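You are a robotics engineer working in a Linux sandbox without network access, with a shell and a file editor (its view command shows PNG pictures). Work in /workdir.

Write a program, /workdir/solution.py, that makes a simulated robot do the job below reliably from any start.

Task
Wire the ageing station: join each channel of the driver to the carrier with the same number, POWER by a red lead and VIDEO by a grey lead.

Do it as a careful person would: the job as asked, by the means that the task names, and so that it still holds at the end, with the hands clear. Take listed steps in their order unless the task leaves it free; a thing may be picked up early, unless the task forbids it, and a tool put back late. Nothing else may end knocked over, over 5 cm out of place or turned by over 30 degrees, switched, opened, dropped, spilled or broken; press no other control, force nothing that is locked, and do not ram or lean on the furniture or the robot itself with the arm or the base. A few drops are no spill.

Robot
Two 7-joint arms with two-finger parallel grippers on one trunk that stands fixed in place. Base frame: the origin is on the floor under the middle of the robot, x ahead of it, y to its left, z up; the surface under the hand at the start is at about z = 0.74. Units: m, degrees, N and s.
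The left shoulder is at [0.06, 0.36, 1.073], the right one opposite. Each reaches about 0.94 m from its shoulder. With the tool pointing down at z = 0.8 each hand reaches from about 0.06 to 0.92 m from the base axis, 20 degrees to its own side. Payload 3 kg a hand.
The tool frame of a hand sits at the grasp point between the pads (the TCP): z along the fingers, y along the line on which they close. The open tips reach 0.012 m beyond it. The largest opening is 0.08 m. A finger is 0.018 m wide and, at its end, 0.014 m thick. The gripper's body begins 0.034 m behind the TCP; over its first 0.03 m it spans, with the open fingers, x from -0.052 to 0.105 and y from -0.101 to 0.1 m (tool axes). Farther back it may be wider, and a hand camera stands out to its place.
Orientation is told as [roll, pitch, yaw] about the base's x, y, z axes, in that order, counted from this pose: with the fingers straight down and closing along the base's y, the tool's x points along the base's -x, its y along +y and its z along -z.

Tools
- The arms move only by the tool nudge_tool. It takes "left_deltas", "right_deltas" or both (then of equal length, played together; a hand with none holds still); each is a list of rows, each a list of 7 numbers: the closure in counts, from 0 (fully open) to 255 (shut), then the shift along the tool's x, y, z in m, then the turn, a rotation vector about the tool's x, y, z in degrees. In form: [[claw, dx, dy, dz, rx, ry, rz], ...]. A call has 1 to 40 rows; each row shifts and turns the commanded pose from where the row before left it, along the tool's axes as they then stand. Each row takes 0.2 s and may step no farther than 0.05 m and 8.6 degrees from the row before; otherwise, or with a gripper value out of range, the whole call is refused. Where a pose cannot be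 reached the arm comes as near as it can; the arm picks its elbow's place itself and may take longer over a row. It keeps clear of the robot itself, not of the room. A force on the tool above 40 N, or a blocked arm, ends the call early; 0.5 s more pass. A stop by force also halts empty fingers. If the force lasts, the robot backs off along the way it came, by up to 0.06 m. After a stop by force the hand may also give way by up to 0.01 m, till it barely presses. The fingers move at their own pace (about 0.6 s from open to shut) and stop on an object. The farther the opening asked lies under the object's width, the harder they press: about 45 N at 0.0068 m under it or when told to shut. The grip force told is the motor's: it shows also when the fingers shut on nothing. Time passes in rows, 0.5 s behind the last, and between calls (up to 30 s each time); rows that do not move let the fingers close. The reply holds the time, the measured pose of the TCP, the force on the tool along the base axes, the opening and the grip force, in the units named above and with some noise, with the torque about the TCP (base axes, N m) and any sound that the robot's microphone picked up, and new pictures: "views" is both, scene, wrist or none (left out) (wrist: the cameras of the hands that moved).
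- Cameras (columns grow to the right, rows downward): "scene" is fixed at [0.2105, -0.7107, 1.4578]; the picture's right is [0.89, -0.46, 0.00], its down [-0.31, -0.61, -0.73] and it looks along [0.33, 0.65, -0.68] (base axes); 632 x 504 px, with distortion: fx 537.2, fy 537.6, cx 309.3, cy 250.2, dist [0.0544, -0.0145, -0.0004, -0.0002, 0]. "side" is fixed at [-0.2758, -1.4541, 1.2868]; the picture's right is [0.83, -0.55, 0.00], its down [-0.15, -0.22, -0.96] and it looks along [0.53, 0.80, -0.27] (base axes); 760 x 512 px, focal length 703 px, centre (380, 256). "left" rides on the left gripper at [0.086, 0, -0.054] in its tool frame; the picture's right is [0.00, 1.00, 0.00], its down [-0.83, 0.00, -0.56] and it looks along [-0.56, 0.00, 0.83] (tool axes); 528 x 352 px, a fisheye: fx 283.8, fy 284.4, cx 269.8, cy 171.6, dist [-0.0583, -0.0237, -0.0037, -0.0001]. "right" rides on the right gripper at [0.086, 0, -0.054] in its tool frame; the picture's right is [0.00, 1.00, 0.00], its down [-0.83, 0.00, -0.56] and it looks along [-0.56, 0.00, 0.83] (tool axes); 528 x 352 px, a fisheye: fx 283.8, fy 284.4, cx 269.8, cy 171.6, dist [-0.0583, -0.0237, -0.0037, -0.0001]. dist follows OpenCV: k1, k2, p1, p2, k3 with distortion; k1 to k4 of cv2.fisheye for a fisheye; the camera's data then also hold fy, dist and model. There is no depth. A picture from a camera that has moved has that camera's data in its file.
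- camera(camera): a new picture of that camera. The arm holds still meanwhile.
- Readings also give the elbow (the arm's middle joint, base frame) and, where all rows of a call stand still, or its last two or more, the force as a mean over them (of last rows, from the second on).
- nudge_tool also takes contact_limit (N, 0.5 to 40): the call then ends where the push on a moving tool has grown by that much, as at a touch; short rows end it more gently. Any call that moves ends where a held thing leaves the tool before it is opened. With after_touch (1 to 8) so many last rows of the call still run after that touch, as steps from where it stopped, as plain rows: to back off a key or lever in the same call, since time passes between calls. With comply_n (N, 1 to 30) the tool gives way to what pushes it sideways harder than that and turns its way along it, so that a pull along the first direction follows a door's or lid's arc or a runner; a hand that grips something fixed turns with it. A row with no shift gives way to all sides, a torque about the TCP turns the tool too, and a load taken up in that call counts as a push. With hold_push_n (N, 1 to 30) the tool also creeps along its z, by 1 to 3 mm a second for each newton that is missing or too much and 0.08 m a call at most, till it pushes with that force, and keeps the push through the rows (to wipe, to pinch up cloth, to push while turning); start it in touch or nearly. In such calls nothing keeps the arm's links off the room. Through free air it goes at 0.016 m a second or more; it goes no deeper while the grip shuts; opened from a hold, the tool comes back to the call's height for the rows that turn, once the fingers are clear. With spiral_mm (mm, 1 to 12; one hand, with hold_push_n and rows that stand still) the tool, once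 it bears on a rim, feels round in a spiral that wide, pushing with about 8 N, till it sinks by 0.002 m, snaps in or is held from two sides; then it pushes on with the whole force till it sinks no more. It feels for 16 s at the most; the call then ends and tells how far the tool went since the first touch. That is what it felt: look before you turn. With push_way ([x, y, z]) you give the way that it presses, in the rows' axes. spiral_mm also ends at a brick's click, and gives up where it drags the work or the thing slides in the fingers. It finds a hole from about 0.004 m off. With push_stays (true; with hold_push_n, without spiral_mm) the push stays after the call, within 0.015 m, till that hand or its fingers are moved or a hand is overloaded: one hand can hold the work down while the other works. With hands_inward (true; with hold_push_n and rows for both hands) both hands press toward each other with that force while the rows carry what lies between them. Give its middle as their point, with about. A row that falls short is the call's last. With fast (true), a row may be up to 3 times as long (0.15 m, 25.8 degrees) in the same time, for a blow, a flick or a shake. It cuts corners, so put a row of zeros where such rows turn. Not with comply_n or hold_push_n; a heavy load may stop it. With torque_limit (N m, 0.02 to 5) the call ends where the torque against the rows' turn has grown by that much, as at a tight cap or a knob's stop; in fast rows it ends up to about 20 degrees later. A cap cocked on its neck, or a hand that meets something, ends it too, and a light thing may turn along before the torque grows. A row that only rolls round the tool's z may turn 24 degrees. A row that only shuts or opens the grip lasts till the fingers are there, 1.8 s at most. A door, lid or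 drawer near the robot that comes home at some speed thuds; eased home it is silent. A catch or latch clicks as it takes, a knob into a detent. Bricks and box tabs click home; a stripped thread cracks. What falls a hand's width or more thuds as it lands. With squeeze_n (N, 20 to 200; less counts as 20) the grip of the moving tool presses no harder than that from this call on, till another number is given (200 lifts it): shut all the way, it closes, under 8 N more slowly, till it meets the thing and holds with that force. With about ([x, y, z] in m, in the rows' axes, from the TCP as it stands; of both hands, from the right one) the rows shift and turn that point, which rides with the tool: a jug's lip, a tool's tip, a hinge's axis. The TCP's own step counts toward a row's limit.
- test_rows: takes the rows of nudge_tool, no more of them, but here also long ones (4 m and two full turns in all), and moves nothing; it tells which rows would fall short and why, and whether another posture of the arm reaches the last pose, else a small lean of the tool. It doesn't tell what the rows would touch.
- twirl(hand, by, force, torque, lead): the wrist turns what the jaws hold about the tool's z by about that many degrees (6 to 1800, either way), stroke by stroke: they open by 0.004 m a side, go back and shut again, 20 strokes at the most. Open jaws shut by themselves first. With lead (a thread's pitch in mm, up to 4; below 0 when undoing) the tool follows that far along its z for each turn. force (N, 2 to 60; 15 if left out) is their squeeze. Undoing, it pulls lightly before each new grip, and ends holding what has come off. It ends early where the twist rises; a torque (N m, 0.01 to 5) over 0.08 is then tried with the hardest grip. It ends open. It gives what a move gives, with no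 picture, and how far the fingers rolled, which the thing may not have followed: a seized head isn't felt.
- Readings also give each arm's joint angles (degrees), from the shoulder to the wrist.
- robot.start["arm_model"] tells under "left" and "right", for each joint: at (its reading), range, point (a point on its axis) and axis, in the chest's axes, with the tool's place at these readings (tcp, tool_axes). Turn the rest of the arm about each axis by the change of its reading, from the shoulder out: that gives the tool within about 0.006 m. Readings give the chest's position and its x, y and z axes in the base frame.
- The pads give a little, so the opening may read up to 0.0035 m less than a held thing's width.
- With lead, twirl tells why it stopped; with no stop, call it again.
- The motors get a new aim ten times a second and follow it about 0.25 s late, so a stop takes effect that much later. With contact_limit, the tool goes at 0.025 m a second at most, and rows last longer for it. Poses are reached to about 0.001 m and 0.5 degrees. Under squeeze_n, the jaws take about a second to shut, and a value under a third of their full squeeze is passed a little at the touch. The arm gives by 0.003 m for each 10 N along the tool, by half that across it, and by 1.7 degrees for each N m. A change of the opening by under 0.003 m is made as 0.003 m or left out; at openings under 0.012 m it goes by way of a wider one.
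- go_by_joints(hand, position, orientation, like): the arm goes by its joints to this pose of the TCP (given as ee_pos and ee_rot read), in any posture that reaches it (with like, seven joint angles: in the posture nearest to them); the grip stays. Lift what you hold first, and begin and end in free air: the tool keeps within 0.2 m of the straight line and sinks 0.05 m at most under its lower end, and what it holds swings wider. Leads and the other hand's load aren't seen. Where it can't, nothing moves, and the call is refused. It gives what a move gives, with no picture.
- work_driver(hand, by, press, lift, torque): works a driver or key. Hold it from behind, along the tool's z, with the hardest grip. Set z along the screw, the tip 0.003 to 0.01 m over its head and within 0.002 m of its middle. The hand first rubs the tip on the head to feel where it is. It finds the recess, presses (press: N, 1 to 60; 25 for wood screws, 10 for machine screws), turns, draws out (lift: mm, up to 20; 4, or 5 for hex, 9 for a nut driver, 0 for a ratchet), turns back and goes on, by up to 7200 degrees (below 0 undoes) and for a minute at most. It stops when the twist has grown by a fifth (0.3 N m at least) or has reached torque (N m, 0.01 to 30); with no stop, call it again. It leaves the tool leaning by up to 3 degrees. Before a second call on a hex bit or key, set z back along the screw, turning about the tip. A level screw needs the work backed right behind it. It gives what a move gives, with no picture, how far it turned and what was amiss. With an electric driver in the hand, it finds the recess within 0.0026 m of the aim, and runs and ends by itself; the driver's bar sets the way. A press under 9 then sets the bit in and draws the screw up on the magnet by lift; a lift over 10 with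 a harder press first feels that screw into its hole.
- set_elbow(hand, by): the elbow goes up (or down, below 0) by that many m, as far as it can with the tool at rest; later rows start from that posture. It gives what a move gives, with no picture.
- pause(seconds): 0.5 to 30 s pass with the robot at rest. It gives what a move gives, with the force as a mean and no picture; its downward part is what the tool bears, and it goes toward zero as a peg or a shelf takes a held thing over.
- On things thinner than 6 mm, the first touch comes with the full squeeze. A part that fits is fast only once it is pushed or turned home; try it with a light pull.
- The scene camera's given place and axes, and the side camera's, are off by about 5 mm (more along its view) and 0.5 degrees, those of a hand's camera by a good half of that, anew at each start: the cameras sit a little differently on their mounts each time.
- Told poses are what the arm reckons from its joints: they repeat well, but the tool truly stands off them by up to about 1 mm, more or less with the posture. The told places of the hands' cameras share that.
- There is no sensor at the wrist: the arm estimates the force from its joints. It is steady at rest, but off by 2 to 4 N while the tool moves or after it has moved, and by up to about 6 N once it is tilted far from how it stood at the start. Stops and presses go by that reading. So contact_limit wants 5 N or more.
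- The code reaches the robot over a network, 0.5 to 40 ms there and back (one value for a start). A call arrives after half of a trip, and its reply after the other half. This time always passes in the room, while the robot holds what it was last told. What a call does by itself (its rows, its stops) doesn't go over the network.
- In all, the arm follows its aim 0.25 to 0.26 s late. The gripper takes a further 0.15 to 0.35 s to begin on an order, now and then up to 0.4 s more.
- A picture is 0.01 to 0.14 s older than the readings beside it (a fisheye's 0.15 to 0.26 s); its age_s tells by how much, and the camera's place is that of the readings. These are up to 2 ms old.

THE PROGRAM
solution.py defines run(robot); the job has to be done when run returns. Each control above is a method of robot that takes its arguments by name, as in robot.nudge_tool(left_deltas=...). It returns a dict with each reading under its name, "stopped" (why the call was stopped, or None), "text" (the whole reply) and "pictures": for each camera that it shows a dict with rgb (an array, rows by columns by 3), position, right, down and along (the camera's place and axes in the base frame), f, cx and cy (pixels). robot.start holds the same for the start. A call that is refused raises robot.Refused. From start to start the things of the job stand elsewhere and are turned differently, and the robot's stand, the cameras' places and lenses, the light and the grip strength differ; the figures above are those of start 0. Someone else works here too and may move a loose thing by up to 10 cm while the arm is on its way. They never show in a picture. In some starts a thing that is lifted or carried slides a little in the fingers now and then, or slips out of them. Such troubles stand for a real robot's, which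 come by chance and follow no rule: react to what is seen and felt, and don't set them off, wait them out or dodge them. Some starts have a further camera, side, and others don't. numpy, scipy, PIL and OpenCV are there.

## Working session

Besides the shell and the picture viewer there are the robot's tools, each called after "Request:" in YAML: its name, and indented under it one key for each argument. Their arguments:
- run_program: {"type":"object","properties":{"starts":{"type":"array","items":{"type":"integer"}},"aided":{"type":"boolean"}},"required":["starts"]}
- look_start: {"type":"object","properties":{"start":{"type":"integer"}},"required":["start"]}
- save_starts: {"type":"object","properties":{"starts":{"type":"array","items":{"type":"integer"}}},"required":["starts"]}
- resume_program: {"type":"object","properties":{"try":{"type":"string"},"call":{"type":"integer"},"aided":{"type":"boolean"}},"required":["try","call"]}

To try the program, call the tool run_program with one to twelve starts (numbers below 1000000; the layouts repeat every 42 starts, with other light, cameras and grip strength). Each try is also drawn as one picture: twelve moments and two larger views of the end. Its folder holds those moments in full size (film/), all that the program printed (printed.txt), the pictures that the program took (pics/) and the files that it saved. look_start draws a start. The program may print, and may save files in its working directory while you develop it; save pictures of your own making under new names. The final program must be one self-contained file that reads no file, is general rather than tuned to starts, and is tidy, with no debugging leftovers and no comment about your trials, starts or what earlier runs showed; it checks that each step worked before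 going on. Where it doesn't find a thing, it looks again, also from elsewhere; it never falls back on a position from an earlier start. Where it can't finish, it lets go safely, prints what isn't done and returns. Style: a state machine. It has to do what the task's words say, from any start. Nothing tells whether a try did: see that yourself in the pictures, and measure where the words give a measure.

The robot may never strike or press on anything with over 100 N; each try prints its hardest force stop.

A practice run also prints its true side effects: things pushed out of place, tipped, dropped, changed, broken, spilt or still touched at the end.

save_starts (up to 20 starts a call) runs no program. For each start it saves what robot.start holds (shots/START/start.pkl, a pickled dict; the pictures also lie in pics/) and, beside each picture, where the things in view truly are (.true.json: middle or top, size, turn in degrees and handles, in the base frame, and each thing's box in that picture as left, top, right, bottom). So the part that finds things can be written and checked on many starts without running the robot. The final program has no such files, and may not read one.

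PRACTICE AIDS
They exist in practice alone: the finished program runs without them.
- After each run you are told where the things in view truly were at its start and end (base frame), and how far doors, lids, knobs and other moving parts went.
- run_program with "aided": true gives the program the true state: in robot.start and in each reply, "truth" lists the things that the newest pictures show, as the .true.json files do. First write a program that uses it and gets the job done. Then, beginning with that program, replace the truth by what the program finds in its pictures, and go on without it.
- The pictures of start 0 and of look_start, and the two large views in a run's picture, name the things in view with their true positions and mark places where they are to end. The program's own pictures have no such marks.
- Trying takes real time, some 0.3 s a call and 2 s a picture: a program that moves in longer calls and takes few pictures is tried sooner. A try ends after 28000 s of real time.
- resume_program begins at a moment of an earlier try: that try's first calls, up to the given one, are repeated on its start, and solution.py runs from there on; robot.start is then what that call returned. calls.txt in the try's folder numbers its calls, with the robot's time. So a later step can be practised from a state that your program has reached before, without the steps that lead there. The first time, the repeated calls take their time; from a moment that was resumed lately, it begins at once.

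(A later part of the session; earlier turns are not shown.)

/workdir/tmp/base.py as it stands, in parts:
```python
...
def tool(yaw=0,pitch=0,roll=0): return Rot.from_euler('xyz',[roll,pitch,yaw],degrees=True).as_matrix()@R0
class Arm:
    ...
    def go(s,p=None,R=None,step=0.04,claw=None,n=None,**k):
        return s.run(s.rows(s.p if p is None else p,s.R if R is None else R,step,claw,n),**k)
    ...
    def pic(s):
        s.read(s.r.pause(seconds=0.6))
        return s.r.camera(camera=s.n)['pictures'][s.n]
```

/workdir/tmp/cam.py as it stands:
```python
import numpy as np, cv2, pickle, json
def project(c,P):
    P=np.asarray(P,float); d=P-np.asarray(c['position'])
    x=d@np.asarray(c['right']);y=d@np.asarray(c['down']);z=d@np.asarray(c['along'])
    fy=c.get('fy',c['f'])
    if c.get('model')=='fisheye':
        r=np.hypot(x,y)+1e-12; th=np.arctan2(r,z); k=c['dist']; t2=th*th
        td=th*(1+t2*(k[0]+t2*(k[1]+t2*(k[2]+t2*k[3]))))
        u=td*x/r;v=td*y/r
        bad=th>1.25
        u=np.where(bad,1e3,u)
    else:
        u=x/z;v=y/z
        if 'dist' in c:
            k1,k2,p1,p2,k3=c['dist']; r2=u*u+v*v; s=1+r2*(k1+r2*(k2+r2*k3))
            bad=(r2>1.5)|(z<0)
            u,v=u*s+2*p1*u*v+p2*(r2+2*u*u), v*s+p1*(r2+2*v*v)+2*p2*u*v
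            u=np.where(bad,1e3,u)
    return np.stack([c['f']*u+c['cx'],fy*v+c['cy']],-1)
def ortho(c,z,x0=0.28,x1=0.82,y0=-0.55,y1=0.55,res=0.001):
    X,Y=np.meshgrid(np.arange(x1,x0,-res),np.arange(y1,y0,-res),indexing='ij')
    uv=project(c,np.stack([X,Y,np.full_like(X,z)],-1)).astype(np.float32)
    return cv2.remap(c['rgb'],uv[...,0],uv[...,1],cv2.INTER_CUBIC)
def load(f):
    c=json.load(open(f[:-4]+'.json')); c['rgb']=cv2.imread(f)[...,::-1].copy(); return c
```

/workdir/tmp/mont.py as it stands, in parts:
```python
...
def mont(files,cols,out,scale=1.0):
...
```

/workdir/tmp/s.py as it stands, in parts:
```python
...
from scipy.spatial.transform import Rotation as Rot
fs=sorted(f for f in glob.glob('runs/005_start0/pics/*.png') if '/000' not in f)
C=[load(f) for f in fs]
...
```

View /workdir/tmp/m.png

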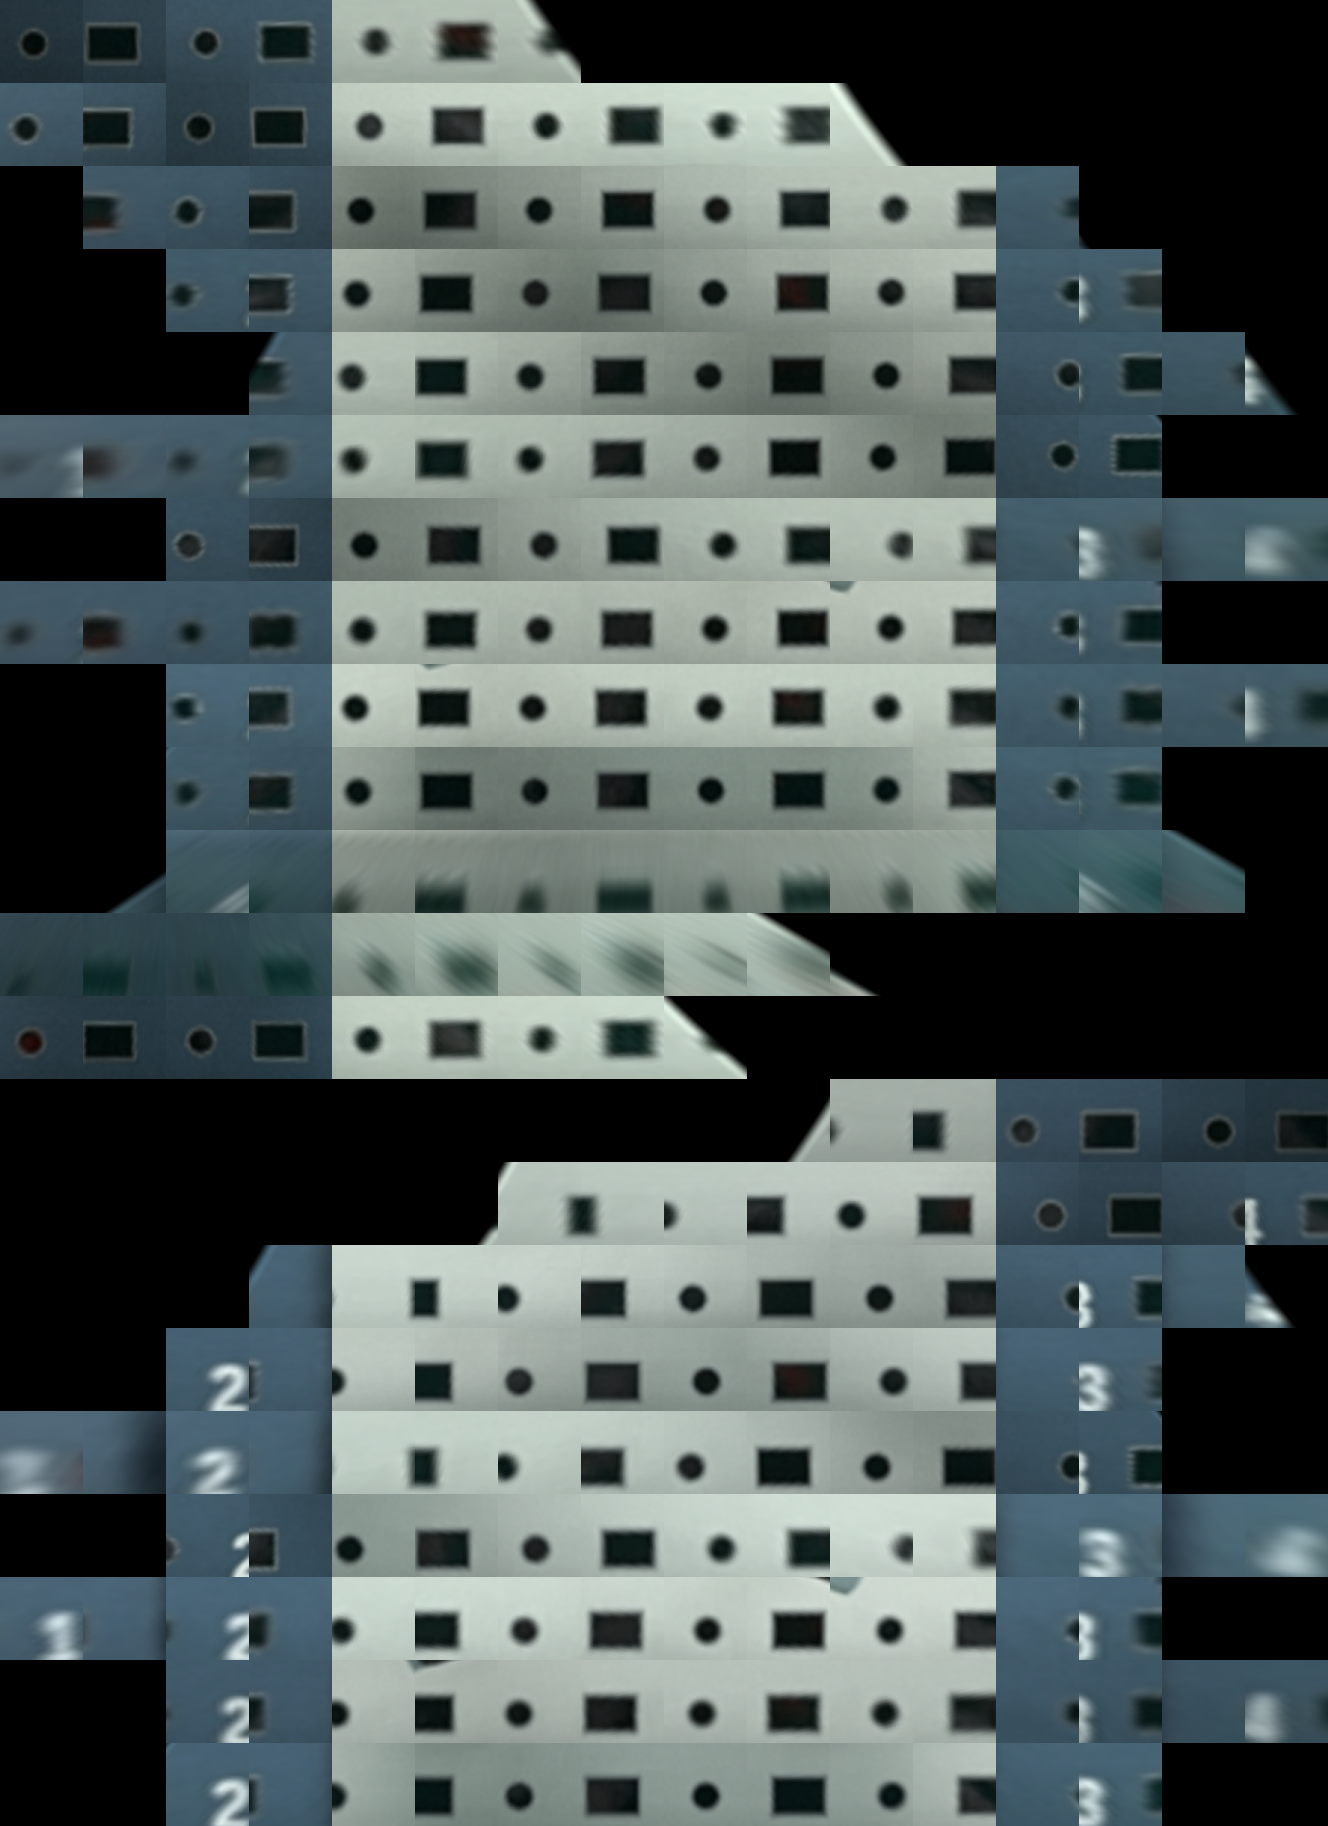

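```bash
cd /workdir; cat > tmp/ba.py <<'E'
import sys,glob; sys.path.insert(0,'tmp')
from cam import *; from mont import mont
from scipy.optimize import least_squares
from scipy.spatial.transform import Rotation as Rot
fs=sorted(f for f in glob.glob('runs/005_start0/pics/*.png') if '/000' not in f)
C=[load(f) for f in fs]
hand=[0 if 'left' in f else 1 for f in fs]
ys=[0.250,0.204,0.140,0.094]+[0.032-0.030*i for i in range(8)]+[-0.238,-0.284,-0.349,-0.395]
H=np.array([[0.645,y,0.779] for y in ys])
res=0.0002
def adj(c,e):
    A=np.array([c['right'],c['down'],c['along']]).T
    d=dict(c); d['position']=np.array(c['position'])+A@e[:3]
    B=A@Rot.from_rotvec(e[3:6]).as_matrix(); d['right'],d['down'],d['along']=B.T
    return d
def patch(c,h,r=0.016):
    a=np.arange(-r,r+1e-9,res)
    Z,Y=np.meshgrid(h[2]-a,h[1]-a,indexing='ij')
    uv=project(c,np.stack([np.full_like(Y,h[0]),Y,Z],-1)).astype(np.float32)
    return cv2.remap(c['rgb'],uv[...,0],uv[...,1],cv2.INTER_CUBIC)
def templ(k):
    a=np.arange(-45,46)*res; Z,Y=np.meshgrid(a,a,indexing='ij')
    m=(np.hypot(Y,Z)<0.0035) if k==0 else (abs(Y)<0.007)&(abs(Z)<0.0048)
    t=cv2.GaussianBlur(1-m.astype(np.float32),(0,0),1.5)
    return t[12:-12,12:-12] if k==0 else t[10:-10]
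E=np.zeros((2,6))
for it in range(3):
    obs=[]
    for i,c in enumerate(C):
        c=adj(c,E[hand[i]])
        for j,h in enumerate(H):
            d=h-c['position']
            if d[0]/np.linalg.norm(d)<0.6: continue
            g=patch(c,h).astype(np.float32).mean(2)
            if g.min()==0 and (g==0).sum()>200: continue
            T=templ(j%2); r=cv2.matchTemplate(g,T,cv2.TM_CCOEFF_NORMED)
            _,m,_,(u,v)=cv2.minMaxLoc(r)
            if m<0.75 or not(0<u<r.shape[1]-1 and 0<v<r.shape[0]-1): continue
            du=(r[v,u-1]-r[v,u+1])/(2*(r[v,u-1]-2*m+r[v,u+1]));dv=(r[v-1,u]-r[v+1,u])/(2*(r[v-1,u]-2*m+r[v+1,u]))
            p=h+np.array([0,-(u+du-r.shape[1]//2)*res,-(v+dv-r.shape[0]//2)*res])
            obs.append((i,j,project(c,p)))
    def f(x):
        Ee=x[:12].reshape(2,6);Hh=x[12:].reshape(16,3)
        cs=[adj(c,Ee[hand[i]]) for i,c in enumerate(C)]
        return np.concatenate([project(cs[i],Hh[j])-u for i,j,u in obs]+[(Ee/np.array([.003]*3+[.005]*3)).ravel()*0.5,(Hh-H).ravel()*10])
    r=least_squares(f,np.r_[E.ravel(),H.ravel()],loss='soft_l1',x_scale=0.001)
    E=r.x[:12].reshape(2,6);H=r.x[12:].reshape(16,3)
    e=r.fun[:2*len(obs)].reshape(-1,2)
    print(len(obs),'rms',np.sqrt((e**2).mean()))
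print((E[:,:3]*1000).round(2),np.degrees(E[:,3:]).round(2)); print((H*1000).round(1)); print(np.diff(H[:,1]*1000).round(1))
for i in range(len(C)):
    m=np.array([o[0]==i for o in obs]); 
    if m.any(): print(i,m.sum(),e[m].mean(0).round(2),e[m].std(0).round(2))
pickle.dump((E,H),open('tmp/ba0.pkl','wb'))
def plane(c,o,a,b,na,nb,res):
    I,J=np.meshgrid(np.arange(na)*res,np.arange(nb)*res,indexing='ij')
    uv=project(c,np.array(o)+I[...,None]*np.array(a)+J[...,None]*np.array(b)).astype(np.float32)
    return cv2.remap(c['rgb'],uv[...,0],uv[...,1],cv2.INTER_CUBIC)[...,::-1].copy()
x=H[:,0].mean()
ims=[plane(adj(C[i],E[0]),[x,0.29,0.81],[0,0,-1],[0,-1,0],320,1900,0.00025) for i in (1,3)]
ims+=[plane(adj(C[i],E[0]),[x+0.13,0.29,0.80],[-1,0,0],[0,-1,0],560,1900,0.00025) for i in (11,)]
mont(ims[:2],1,'tmp/m.png'); cv2.imwrite('tmp/m.png',np.vstack(ims))
E
python3 tmp/ba.py
```

```text
138 rms 0.2507732906659564
149 rms 0.2534409887657954
149 rms 0.2539832131629686
[[ 2.34 -4.    1.58]
 [-0.18 -0.46  5.69]] [[-0.33  0.02  0.13]
 [-0.03 -0.05  0.03]]
[[ 642.5  254.4  775.7]
 [ 642.3  210.   775.7]
 [ 641.9  144.   775.9]
 [ 641.9   99.9  776. ]
 [ 642.    35.   776. ]
 [ 642.1    5.   776. ]
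 [ 642.   -25.   776. ]
 [ 641.9  -55.   776. ]
 [ 641.9  -85.1  776.1]
 [ 642.  -115.   776. ]
 [ 641.9 -145.   776.1]
 [ 641.9 -174.9  776.1]
 [ 641.4 -239.4  776.3]
 [ 641.6 -283.6  776.3]
 [ 641.6 -349.4  776.3]
 [ 641.3 -393.5  776.6]]
[-44.4 -66.1 -44.  -65.  -30.  -30.  -30.  -30.  -30.  -29.9 -30.  -64.5
 -44.2 -65.8 -44. ]
0 3 [-0.2  -0.23] [0.1  0.19]
1 7 [0.01 0.09] [0.26 0.11]
2 9 [-0.22  0.31] [0.11 0.07]
3 9 [0.16 0.14] [0.19 0.03]
4 10 [0.01 0.07] [0.1  0.08]
5 7 [ 0.37 -0.08] [0.14 0.03]
6 6 [-0.19 -0.26] [0.12 0.07]
7 10 [0.26 0.06] [0.07 0.03]
8 10 [0.02 0.05] [0.12 0.06]
9 8 [-0.43 -0.46] [0.06 0.05]
12 3 [-0.08  0.  ] [0.1  0.22]
13 2 [-0.06 -0.34] [0.06 0.11]
14 6 [-0.16  0.12] [0.18 0.11]
15 9 [-0.01  0.08] [0.06 0.05]
16 9 [-0.07  0.16] [0.15 0.05]
17 7 [-0.39 -0.01] [0.04 0.05]
18 6 [ 0.81 -0.21] [0.1  0.03]
19 10 [-0.25  0.11] [0.03 0.1 ]
20 10 [ 0.38 -0.06] [0.11 0.02]
21 8 [-0.11 -0.17] [0.06 0.07]
```

View /workdir/tmp/m.png

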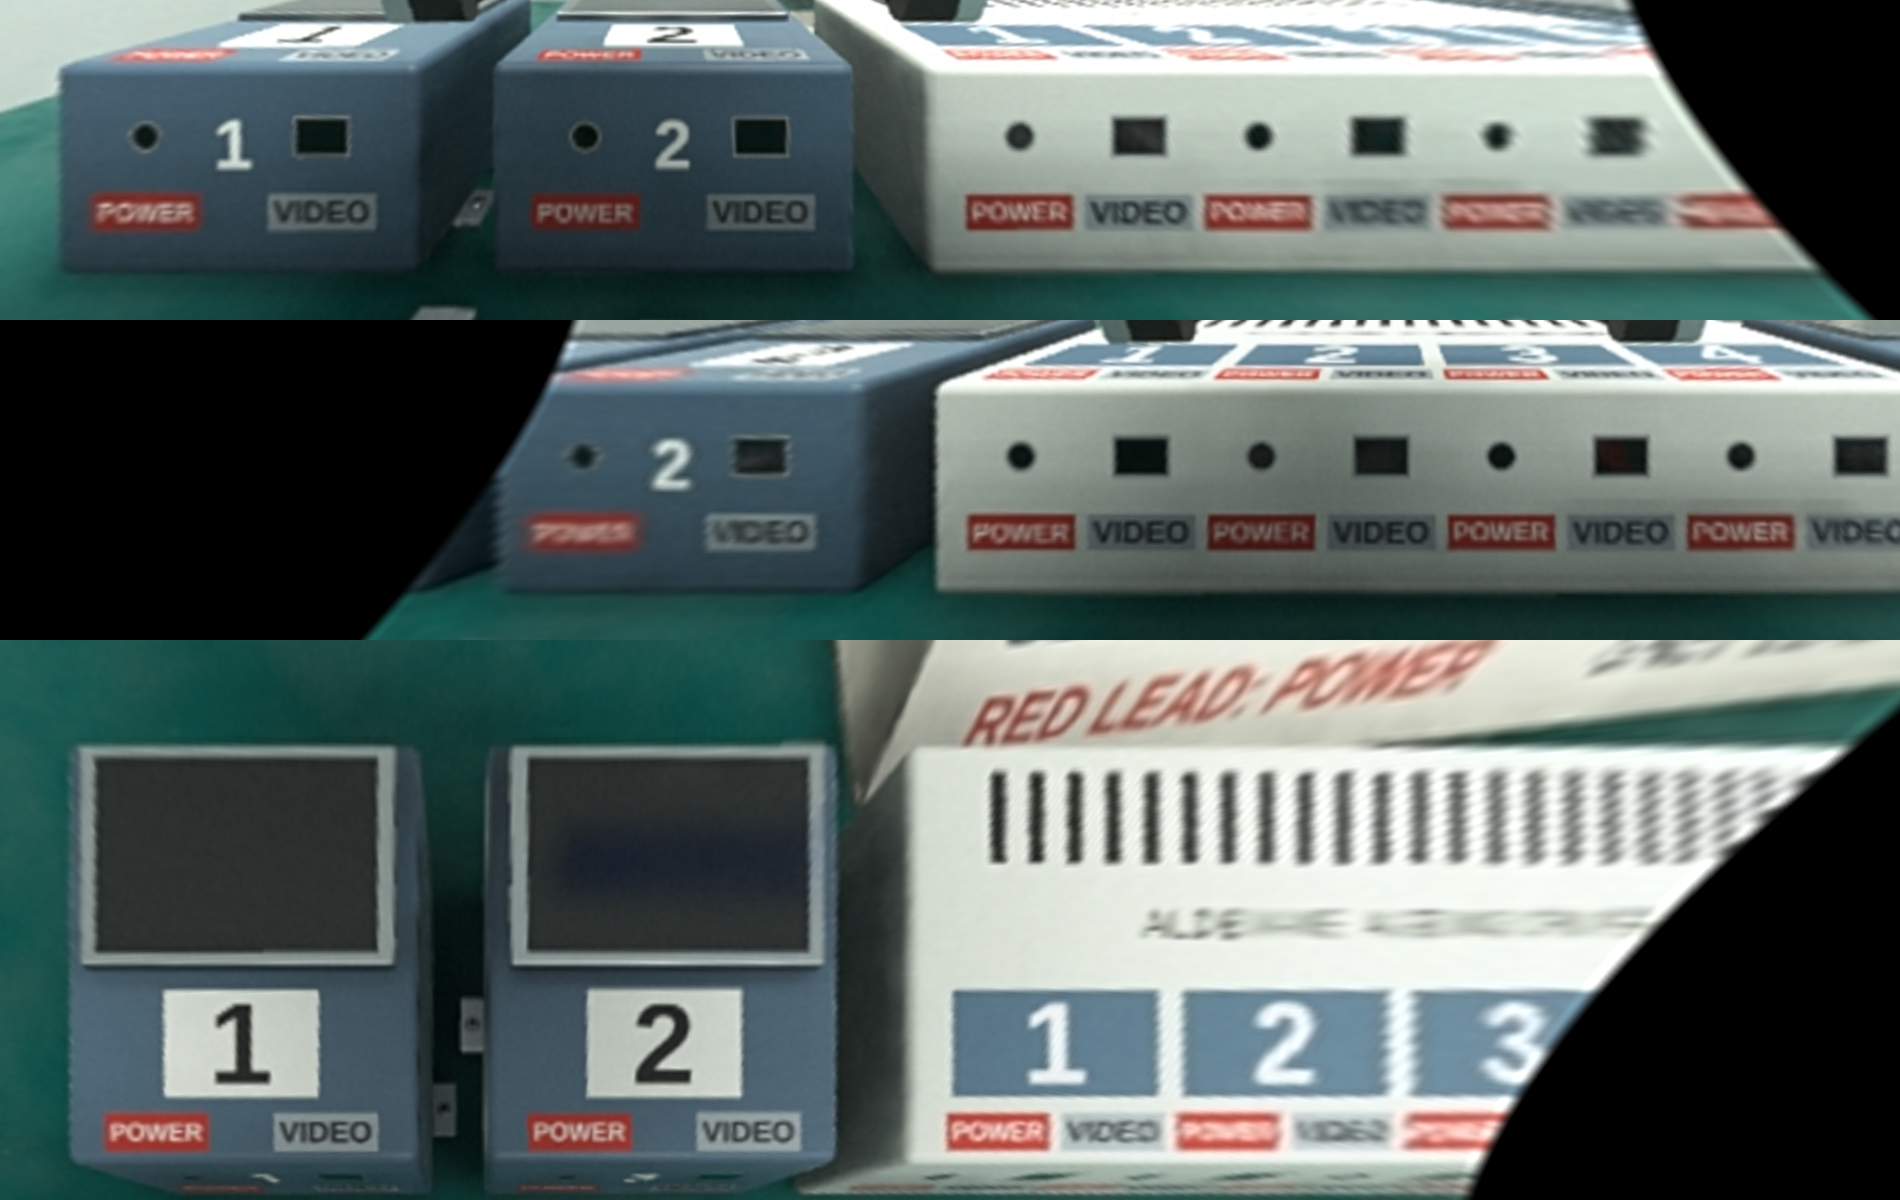

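```bash
cd /workdir; cat >> tmp/cam.py <<'E'
from scipy.spatial.transform import Rotation as Rot
def adj(c,e):
    A=np.array([c['right'],c['down'],c['along']]).T
    d=dict(c); d['position']=np.array(c['position'])+A@e[:3]
    B=A@Rot.from_rotvec(e[3:6]).as_matrix(); d['right'],d['down'],d['along']=B.T
    return d
def plane(c,o,a,b,na,nb,res):
    I,J=np.meshgrid(np.arange(na)*res,np.arange(nb)*res,indexing='ij')
    uv=project(c,np.array(o)+I[...,None]*np.array(a)+J[...,None]*np.array(b)).astype(np.float32)
    return cv2.remap(c['rgb'],uv[...,0],uv[...,1],cv2.INTER_CUBIC)[...,::-1].copy()
E
cat tmp/base.py > solution.py; cat >> solution.py <<'E'
def run(robot):
    L=Arm(robot,'left');R=Arm(robot,'right')
    R.go([0.4,-0.55,1.05],tool())
    L.go([0.596+0.05,0.171,0.86],tool(pitch=0))
    L.go([0.596+0.09,0.171,0.815],tool(pitch=20)); L.pic()
    L.go([0.612+0.09,0.319,0.815],tool(pitch=20)); L.pic()
    L.go([0.612,0.319,0.85],tool(pitch=0)); L.pic()
    L.go([0.612,0.319,0.85],tool(yaw=74)); L.pic()
    L.go([0.612,0.40,0.85],tool(yaw=74))
    L.go([0.612,0.40,0.79],tool(yaw=74,pitch=-20)); L.pic()
    L.go([0.612,0.40,0.85],tool(yaw=74))
    L.go([0.57,0.23,0.85],tool(yaw=85))
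    L.go([0.57,0.23,0.79],tool(yaw=85,pitch=-20)); L.pic()
    L.go([0.57,0.23,0.87],tool(yaw=85))
    L.go([0.50,0.2,0.87],tool()); L.pic()
    for c in (204,217,255):
        L.go(claw=c,n=2); L.pic()
    L.go([0.45,0.0,0.95],tool())
    R.go([0.5,-0.25,0.95],tool(yaw=90,pitch=0))
    R.go([0.45,-0.16,0.99],tool(yaw=90,pitch=-50));R.pic()
    L.go(R=tool(yaw=90));R.pic()
    L.go(claw=204,n=2);R.pic()
E
```

```text
(no output)
```

```bash
cd /workdir; sed -i 's/0.815\]/0.82]/g' solution.py
```

```text
(no output)
```

Request:
run_program:
  starts: [0]
  aided: true

```text
start 0: the program ran to its end; ended at 50 s after 47 calls; force stops 0; side effects: none; picture: runs/006_start0/film.png
truly, at the start (base frame, m): red lead middle [0.506, 0.325, 0.743]; red plug middle [0.612, 0.319, 0.746], turned -106.0 degrees; red plug middle [0.599, 0.275, 0.746], turned -106.0 degrees; red lead middle [0.413, 0.1, 0.743]; red plug middle [0.517, 0.081, 0.746], turned -113.0 degrees; red plug middle [0.499, 0.039, 0.746], turned -113.0 degrees; red lead middle [0.445, -0.173, 0.743]; red plug middle [0.528, -0.106, 0.746], turned -64.0 degrees; red plug middle [0.548, -0.148, 0.746], turned -63.0 degrees; red lead middle [0.438, -0.372, 0.744]; red plug middle [0.523, -0.303, 0.746], turned -58.0 degrees; red plug middle [0.533, -0.342, 0.746], turned -59.0 degrees; grey lead middle [0.489, 0.156, 0.743]; grey plug middle [0.596, 0.171, 0.746], turned -95.0 degrees; grey plug middle [0.593, 0.125, 0.746], turned -95.0 degrees; grey lead middle [0.485, -0.056, 0.743]
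truly, at the end (base frame, m): red lead middle [0.506, 0.325, 0.743]; red plug middle [0.612, 0.319, 0.746], turned -106.0 degrees; red plug middle [0.599, 0.275, 0.746], turned -106.0 degrees; red lead middle [0.413, 0.1, 0.743]; red plug middle [0.517, 0.081, 0.746], turned -113.0 degrees; red plug middle [0.499, 0.039, 0.746], turned -113.0 degrees; red lead middle [0.445, -0.173, 0.743]; red plug middle [0.528, -0.106, 0.746], turned -64.0 degrees; red plug middle [0.548, -0.148, 0.746], turned -63.0 degrees; red lead middle [0.438, -0.372, 0.744]; red plug middle [0.523, -0.303, 0.746], turned -58.0 degrees; red plug middle [0.533, -0.342, 0.746], turned -59.0 degrees; grey lead middle [0.489, 0.156, 0.743]; grey plug middle [0.596, 0.171, 0.746], turned -95.0 degrees; grey plug middle [0.593, 0.125, 0.746], turned -95.0 degrees; grey lead middle [0.485, -0.056, 0.743]
 cmd [ 0.4  -0.55  1.05] err mm [-0.5 -0.1  0.1] rot [0.2, 0.1, 0.2] F [-0.3  0.   1.5] w 0.0799 g 0.0 None 
left t 3.7 cmd [0.646 0.171 0.86 ] err mm [0.6 0.3 0.5] rot [0.0, 0.1, 0.0] F [-0.7 -0.1  0.1] w 0.0799 g 0.1 None 
left t 4.8 cmd [0.686 0.171 0.82 ] err mm [0.2 0.1 0.8] rot [0.1, 20.1, -0.2] F [-0.5 -1.2  0.3] w 0.0799 g 0.1 None 
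left t 7.2 cmd [0.702 0.319 0.82 ] err mm [-0.1 -0.1  0.2] rot [-0.1, 20.0, -0.2] F [ 0.2 -0.7  0.3] w 0.0799 g 0.0 None 
left t 9.8 cmd [0.612 0.319 0.85 ] err mm [ 0.3  0.3 -0.2] rot [0.0, -0.2, -0.1] F [-0.5 -1.   0.7] w 0.0799 g 0.1 None 
left t 13.4 cmd [0.612 0.319 0.85 ] err mm [ 0.5  0.4 -0.2] rot [-0.2, -0.1, 74.0] F [ 0.4 -1.3  0.8] w 0.0799 g 0.0 None 
left t 15.7 cmd [0.612 0.4   0.85 ] err mm [0.1 0.  0.2] rot [-0.3, 0.0, 73.8] F [-0.6 -1.1  0.9] w 0.0799 g 0.0 None 
left t 16.8 cmd [0.612 0.4   0.79 ] err mm [0.9 0.6 0.4] rot [0.1, -19.8, 74.0] F [-0.5 -0.7  0.6] w 0.0799 g 0.1 None 
left t 19.0 cmd [0.612 0.4   0.85 ] err mm [ 0.6  0.3 -0.3] rot [-0.2, -0.1, 73.8] F [-0.3 -1.1 -0.2] w 0.0799 g 0.1 None 
left t 20.5 cmd [0.57 0.23 0.85] err mm [ 0.1  0.8 -0.2] rot [-0.1, -0.2, 85.3] F [-0.3 -1.1  0.7] w 0.0799 g 0.0 None 
left t 21.7 cmd [0.57 0.23 0.79] err mm [ 0.6  0.6 -0.7] rot [0.1, -20.0, 85.0] F [ 0.1 -0.9  2. ] w 0.0799 g 0.1 None 
left t 24.0 cmd [0.57 0.23 0.87] err mm [0.5 0.4 0.4] rot [-0.2, 0.1, 84.8] F [-0.3 -0.9 -0.2] w 0.0799 g 0.2 None 
left t 26.7 cmd [0.5  0.2  0.87] err mm [ 0.4  0.5 -0.1] rot [-0.1, -0.2, -0.1] F [ 0.2 -0.2  0.5] w 0.0799 g 0.1 None 
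left t 29.3 cmd [0.5  0.2  0.87] err mm [ 0.8  0.2 -0.1] rot [-0.1, -0.1, 0.0] F [ 0.1 -0.3  0.5] w 0.0159 g 0.1 None 
left t 31.6 cmd [0.5  0.2  0.87] err mm [ 0.8  0.2 -0.1] rot [-0.1, -0.1, 0.0] F [ 0.  -0.2  0.5] w 0.0119 g 0.0 None 
left t 34.0 cmd [0.5  0.2  0.87] err mm [ 0.8  0.2 -0.1] rot [-0.1, -0.1, 0.0] F [ 0.  -0.3  0.5] w 0.0 g 34.1 None 
left t 36.8 cmd [0.45 0.   0.95] err mm [-0.2  0.5 -0.1] rot [0.1, -0.2, 0.0] F [-1.   0.   0.6] w 0.0 g 33.9 None 
right t 39.7 cmd [ 0.5  -0.25  0.95] err mm [-0.2  0.2  0.1] rot [0.1, 0.3, 90.1] F [-1.  -1.4  0.5] w 0.0799 g 0.1 None 
right t 41.6 cmd [ 0.45 -0.16  0.99] err mm [-0.1  1.   0.6] rot [-0.1, -49.7, 90.0] F [-2.  -2.5 -1.9] w 0.0799 g 0.1 None 
left t 46.0 cmd [0.45 0.   0.95] err mm [ 1.   0.7 -1. ] rot [0.2, 0.0, 90.0] F [-0.8  0.3 -0.2] w 0.0 g 34.4 None 
left t 48.4 cmd [0.45 0.   0.95] err mm [ 0.6  0.3 -1. ] rot [-0.3, 0.0, 89.8] F [-0.2  0.2 -0.3] w 0.0159 g 0.1 None
```

```bash
cd /workdir; cat > tmp/s.py <<'E'
import sys,glob; sys.path.insert(0,'tmp')
from cam import *; from mont import mont
fs=sorted(f for f in glob.glob('runs/006_start0/pics/*.png') if '/000' not in f)
E,H=pickle.load(open('tmp/ba0.pkl','rb'))
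C=[adj(load(f),E[0 if 'left' in f else 1]) for f in fs]
def grid(im,res):
    for k in range(0,im.shape[1],int(round(0.005/res))):
        cv2.line(im,(k,0),(k,12 if k%int(round(.01/res))==0 else 6),(0,255,255))
        for j in range(0,im.shape[0],int(round(0.005/res))): cv2.circle(im,(k,j),1,(0,255,255),-1)
    return im
res=0.000125
def view(c,p,yaw,mode,off):
    a=np.array([np.cos(np.radians(yaw)),np.sin(np.radians(yaw)),0]);b=np.array([-a[1],a[0],0]);z=np.array([0,0,1.])
    p=np.array(p)
    if mode=='top': return grid(plane(c,p-0.035*a+0.015*b+off*z,-b,a,240,560,res),res)
    return grid(plane(c,p-0.035*a+0.015*z+off*b,-z,a,240,560,res),res)
g=[0.596,0.171,0.746];r=[0.612,0.319,0.746]
ims=[view(C[0],g,-5,'top',0.006),view(C[0],g,-5,'top',0.002),view(C[0],g,-5,'top',0.0),view(C[1],r,-16,'top',0.006),view(C[1],r,-16,'top',0.0),view(C[3],r,-16,'top',0.006),
 view(C[4],r,-16,'side',-0.006),view(C[4],r,-16,'side',0),view(C[5],g,-5,'side',-0.008),view(C[5],g,-5,'side',-0.006)]
T=np.array([0.5008,0.2002,0.8699])
for k in (7,8):
    ims.append(grid(plane(C[k],T+[-0.009,0.035,0.015],[0,0,-1],[0,-1,0],240,560,res),res))
mont(ims,3,'tmp/m.png')
T=np.array([0.4503,0,0.9495])
ims=[grid(plane(C[k],T+[-0.12,o,0.09],[0,0,-1],[1,0,0],460,760,0.00025),0.00025) for k,o in ((10,-0.01),(12,-0.009))]
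mont(ims+[cv2.resize(C[k]['rgb'][...,::-1],None,fx=1.4,fy=1.4) for k in (7,9)],2,'tmp/m2.png')
E
python3 tmp/s.py
```

```text
(no output)
```

View /workdir/tmp/m.png

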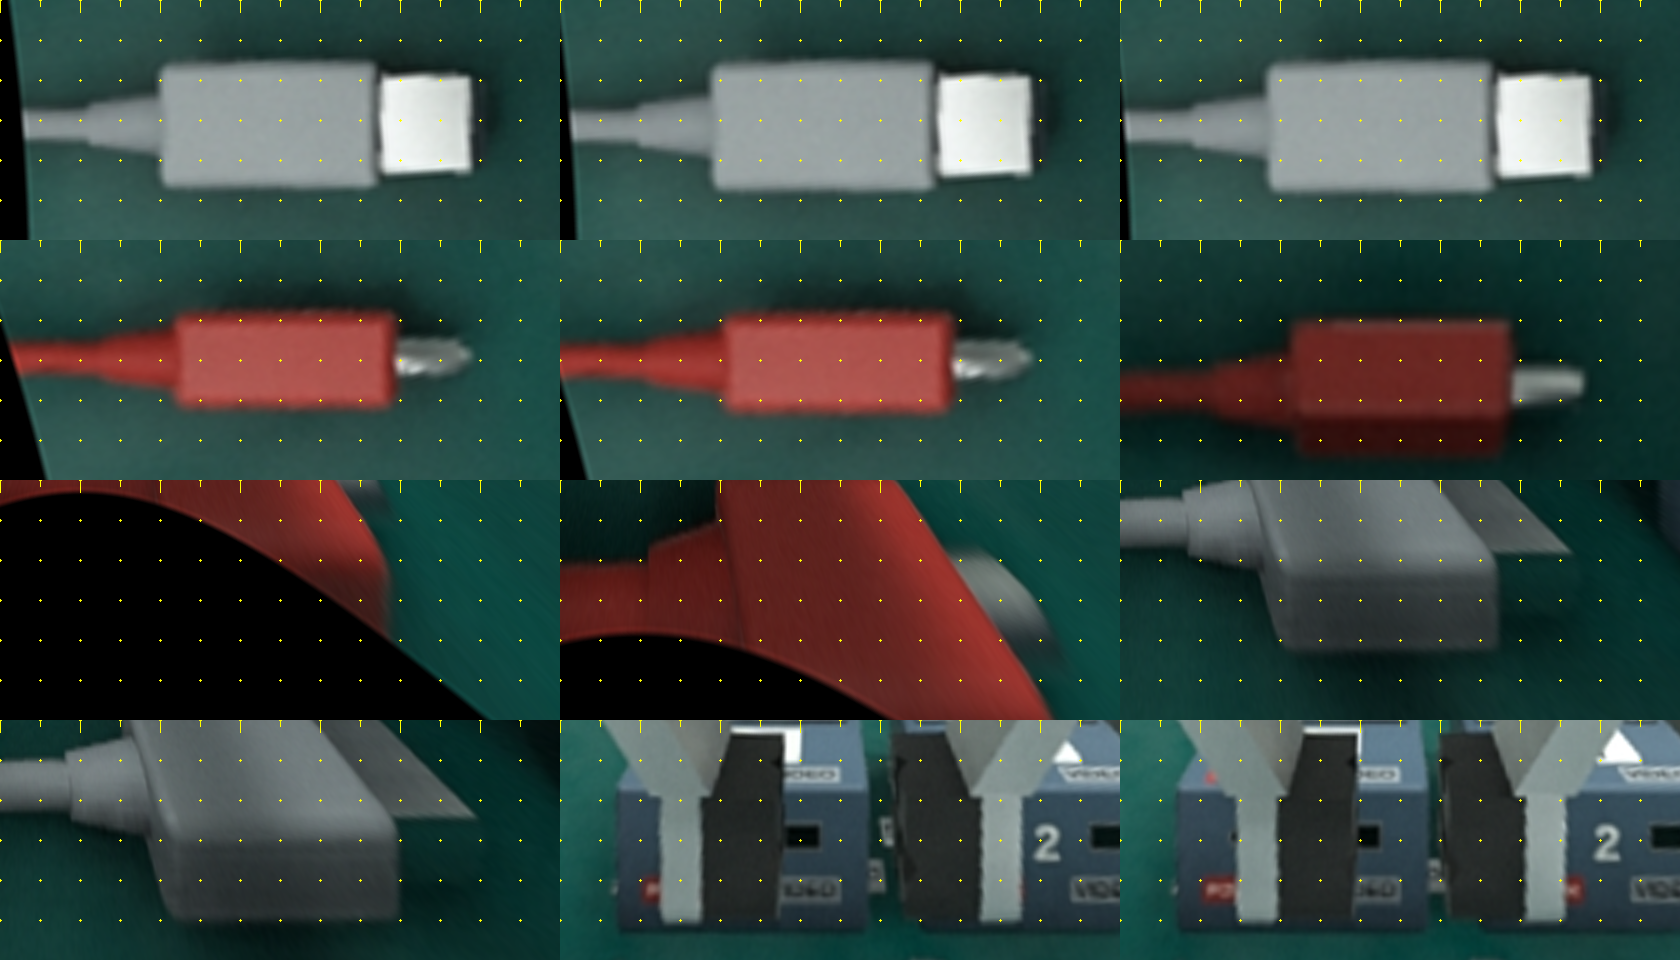

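View /workdir/tmp/m2.png

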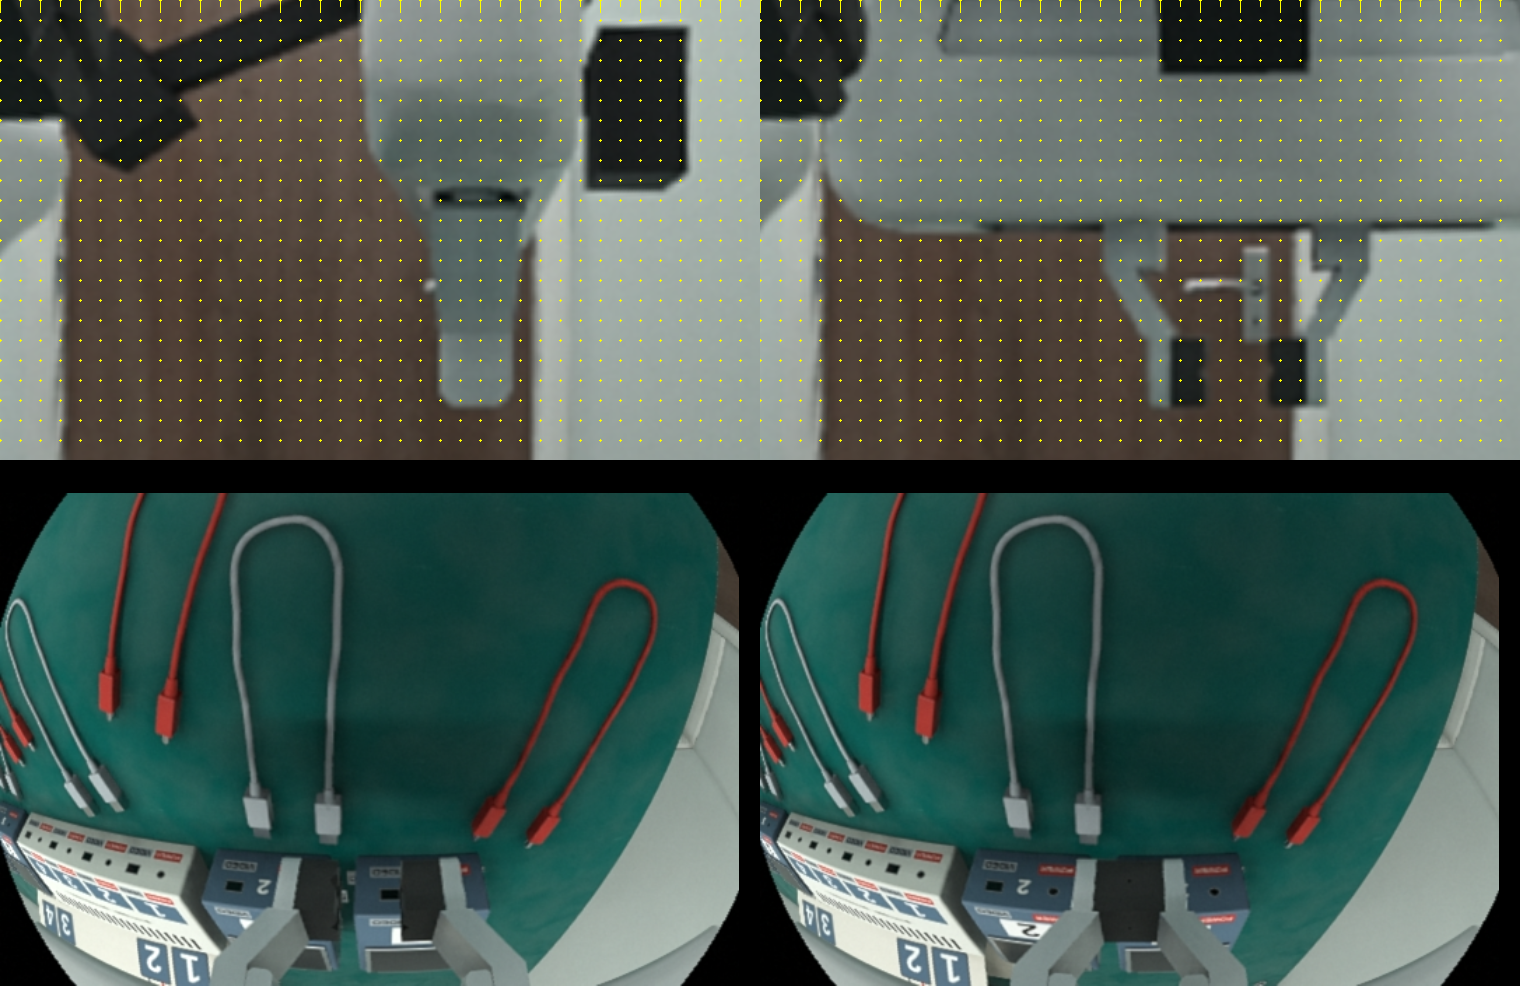

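```bash
cd /workdir; cat tmp/base.py > solution.py; cat >> solution.py <<'E'
def claw(w): return int(round(255*(1-w/0.08)))
def plugs(o,name):
    return [t for t in o['truth'] if t['name']==name]
def show(robot):
    o=robot.camera(camera='scene')
    print([(t['centre'],t['yaw'],t['tilt'],t['size'],t['foot_top_z']) for t in plugs(o,'grey plug')])
    return o
def job(robot,L,R,t,hole):
    yaw=t['yaw']+90; a=np.array([np.cos(np.radians(yaw)),np.sin(np.radians(yaw)),0])
    c=np.array(t['centre'])-0.0033*a
    L.go([c[0],c[1],0.82],tool(yaw),claw=claw(0.028))
    L.go([c[0],c[1],0.765]); 
    L.go([c[0],c[1],0.7535],step=0.005,contact_limit=8); L.pic()
    L.go(claw=255,n=1); L.pic()
    L.go([c[0],c[1],0.80],step=0.02); L.pic(); show(robot)
    z=L.p[2]-0.80+0.7535+0.028
    L.go([hole[0]-0.04,hole[1],0.80],tool(),step=0.02); 
    L.go([hole[0]-0.036,hole[1],z]); L.pic(); show(robot); R.pic()
    for k in range(16):
        o=L.go([hole[0]-0.030+0.0015*k,hole[1],z],n=1)
        if o['stopped']: break
        if L.F[0]<-32: break
    print(o['text']); L.pic(); show(robot); R.pic()
    L.go(L.p-[0.005,0,0],n=2)
    L.go(claw=claw(0.021),n=1); 
    L.go(L.p+[0,0,0.06]); L.pic(); R.pic()
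    return show(robot)
def run(robot):
    L=Arm(robot,'left');R=Arm(robot,'right')
    R.go([0.56,-0.27,0.88],tool(yaw=80,pitch=-25))
    t=plugs(robot.start,'grey plug')[1]
    o=job(robot,L,R,t,[0.642,-0.055])
    L.go([0.55,0.05,0.92]); L.pic()
E
```

```text
(no output)
```

Request:
run_program:
  starts: [0]
  aided: true

```text
start 0: the program ran to its end; ended at 39 s after 52 calls; force stops 0; side effects: none; picture: runs/007_start0/film.png
truly, at the start (base frame, m): red lead middle [0.506, 0.325, 0.743]; red plug middle [0.612, 0.319, 0.746], turned -106.0 degrees; red plug middle [0.599, 0.275, 0.746], turned -106.0 degrees; red lead middle [0.413, 0.1, 0.743]; red plug middle [0.517, 0.081, 0.746], turned -113.0 degrees; red plug middle [0.499, 0.039, 0.746], turned -113.0 degrees; red lead middle [0.445, -0.173, 0.743]; red plug middle [0.528, -0.106, 0.746], turned -64.0 degrees; red plug middle [0.548, -0.148, 0.746], turned -63.0 degrees; red lead middle [0.438, -0.372, 0.744]; red plug middle [0.523, -0.303, 0.746], turned -58.0 degrees; red plug middle [0.533, -0.342, 0.746], turned -59.0 degrees; grey lead middle [0.489, 0.156, 0.743]; grey plug middle [0.596, 0.171, 0.746], turned -95.0 degrees; grey plug middle [0.593, 0.125, 0.746], turned -95.0 degrees; grey lead middle [0.485, -0.056, 0.743]
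truly, at the end (base frame, m): red lead middle [0.506, 0.325, 0.743]; red plug middle [0.612, 0.319, 0.746], turned -106.0 degrees; red plug middle [0.599, 0.275, 0.746], turned -106.0 degrees; red lead middle [0.413, 0.1, 0.743]; red plug middle [0.517, 0.081, 0.746], turned -113.0 degrees; red plug middle [0.499, 0.039, 0.746], turned -113.0 degrees; red lead middle [0.445, -0.173, 0.743]; red plug middle [0.528, -0.106, 0.746], turned -64.0 degrees; red plug middle [0.548, -0.148, 0.746], turned -63.0 degrees; red lead middle [0.438, -0.372, 0.744]; red plug middle [0.523, -0.303, 0.746], turned -58.0 degrees; red plug middle [0.533, -0.342, 0.746], turned -59.0 degrees; grey lead middle [0.526, 0.039, 0.756]; grey plug middle [0.599, 0.164, 0.746], turned -54.0 degrees; grey plug middle [0.63, -0.055, 0.775], turned -90.0 degrees; grey lead middle [0.485, -0.056, 0.743]
one 
left t 24.9 cmd [ 0.6255 -0.055   0.7815] err mm [-3.7 -0.4  1.2] rot [0.2, 0.1, -0.1] F [-11.2   2.1   4.8] w 0.0151 g 44.8 None 
left t 25.6 cmd [ 0.627  -0.055   0.7815] err mm [-4.7 -0.3  1.2] rot [0.2, 0.2, -0.1] F [-14.2   2.6   5.6] w 0.0151 g 44.7 None 
left t 26.3 cmd [ 0.6285 -0.055   0.7815] err mm [-5.3 -0.2  1.4] rot [0.2, 0.3, -0.1] F [-17.6   4.4   6.7] w 0.0151 g 44.7 None 
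left t 27.0 cmd [ 0.63   -0.055   0.7815] err mm [-6.4 -0.3  1.5] rot [0.1, 0.4, 0.0] F [-19.5   5.6   7.1] w 0.0151 g 44.7 None 
left t 27.7 cmd [ 0.6315 -0.055   0.7815] err mm [-6.3 -0.4  1.3] rot [0.1, 0.5, -0.1] F [-19.    4.2   7.2] w 0.0151 g 45.2 None 
left t 28.4 cmd [ 0.633  -0.055   0.7815] err mm [-5.8 -0.2  1.3] rot [0.1, 0.5, -0.1] F [-18.1   4.7   7.8] w 0.0151 g 44.6 None 
left t 29.1 cmd [ 0.6345 -0.055   0.7815] err mm [-6.5 -0.1  1.6] rot [0.1, 0.5, -0.1] F [-20.    4.6   8.2] w 0.0151 g 45.3 None 
time: 29.1
left_ee_pos: [0.628, -0.0551, 0.7831]
left_ee_rot: [0.1, 0.5, -0.1]
left_wrist_force: [-20.0, 4.6, 8.2]
left_ft_torque: [0.0, 0.08, 0.01]
left_gripper_width: 0.0151
left_finger_force: 45.3
left_joint angles: [31.1, 50.1, 6.0, 86.8, -6.4, 44.0, 39.5]
left_elbow: [0.308, 0.2, 1.2131]
right_ee_pos: [0.5594, -0.27, 0.8805]
right_ee_rot: [0.2, -25.0, 79.7]
right_wrist_force: [-1.6, -0.8, 0.5]
right_ft_torque: [-0.18, -0.16, 0.0]
right_gripper_width: 0.0799
right_finger_force: 0.0
right_joint angles: [4.5, 11.3, 2.3, 137.2, 46.8, 33.2, -113.2]
right_elbow: [0.2021, -0.345, 1.3669]
left joints allow a turn about the tool's z of: [270.0, -100.0]
chest position: [-0.0005, 0.0001, 1.0731]
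chest axes: [[1.0, 0.0, 0.0006], [0.0, 1.0, -0.0001], [-0.0006, 0.0001, 1.0]]
[([0.599, 0.164, 0.746], -54.0, 90, [0.016, 0.012, 0.051], [0.74, 0.752]), ([0.63, -0.055, 0.775], -90.0, 92, [0.016, 0.012, 0.051], [0.768, 0.782])]
left t 32.3 cmd [ 0.6295 -0.055   0.7815] err mm [-1.5 -0.1  1.6] rot [0.1, 0.4, -0.1] F [-6.8  1.7  4.2] w 0.0151 g 45.4 None 
left t 33.9 cmd [ 0.6295 -0.055   0.7815] err mm [-1.5  0.   1.6] rot [0.1, 0.6, -0.1] F [-0.3 -0.3  1.2] w 0.0211 g 0.1 None 
left t 34.8 cmd [ 0.6295 -0.055   0.8415] err mm [-0.2  0.5 -0.7] rot [-0.1, 0.2, -0.1] F [-0.6  0.9 -0.1] w 0.0211 g 0.1 None 
[([0.599, 0.164, 0.746], -54.0, 90, [0.016, 0.012, 0.051], [0.74, 0.752]), ([0.63, -0.055, 0.775], -90.0, 92, [0.016, 0.012, 0.051], [0.769, 0.782])]
left t 38.3 cmd [0.55 0.05 0.92] err mm [-0.1 -0.2 -0.6] rot [-0.2, 0.0, -0.1] F [-1.1 -0.6 -1. ] w 0.0211 g 0.1 None
```

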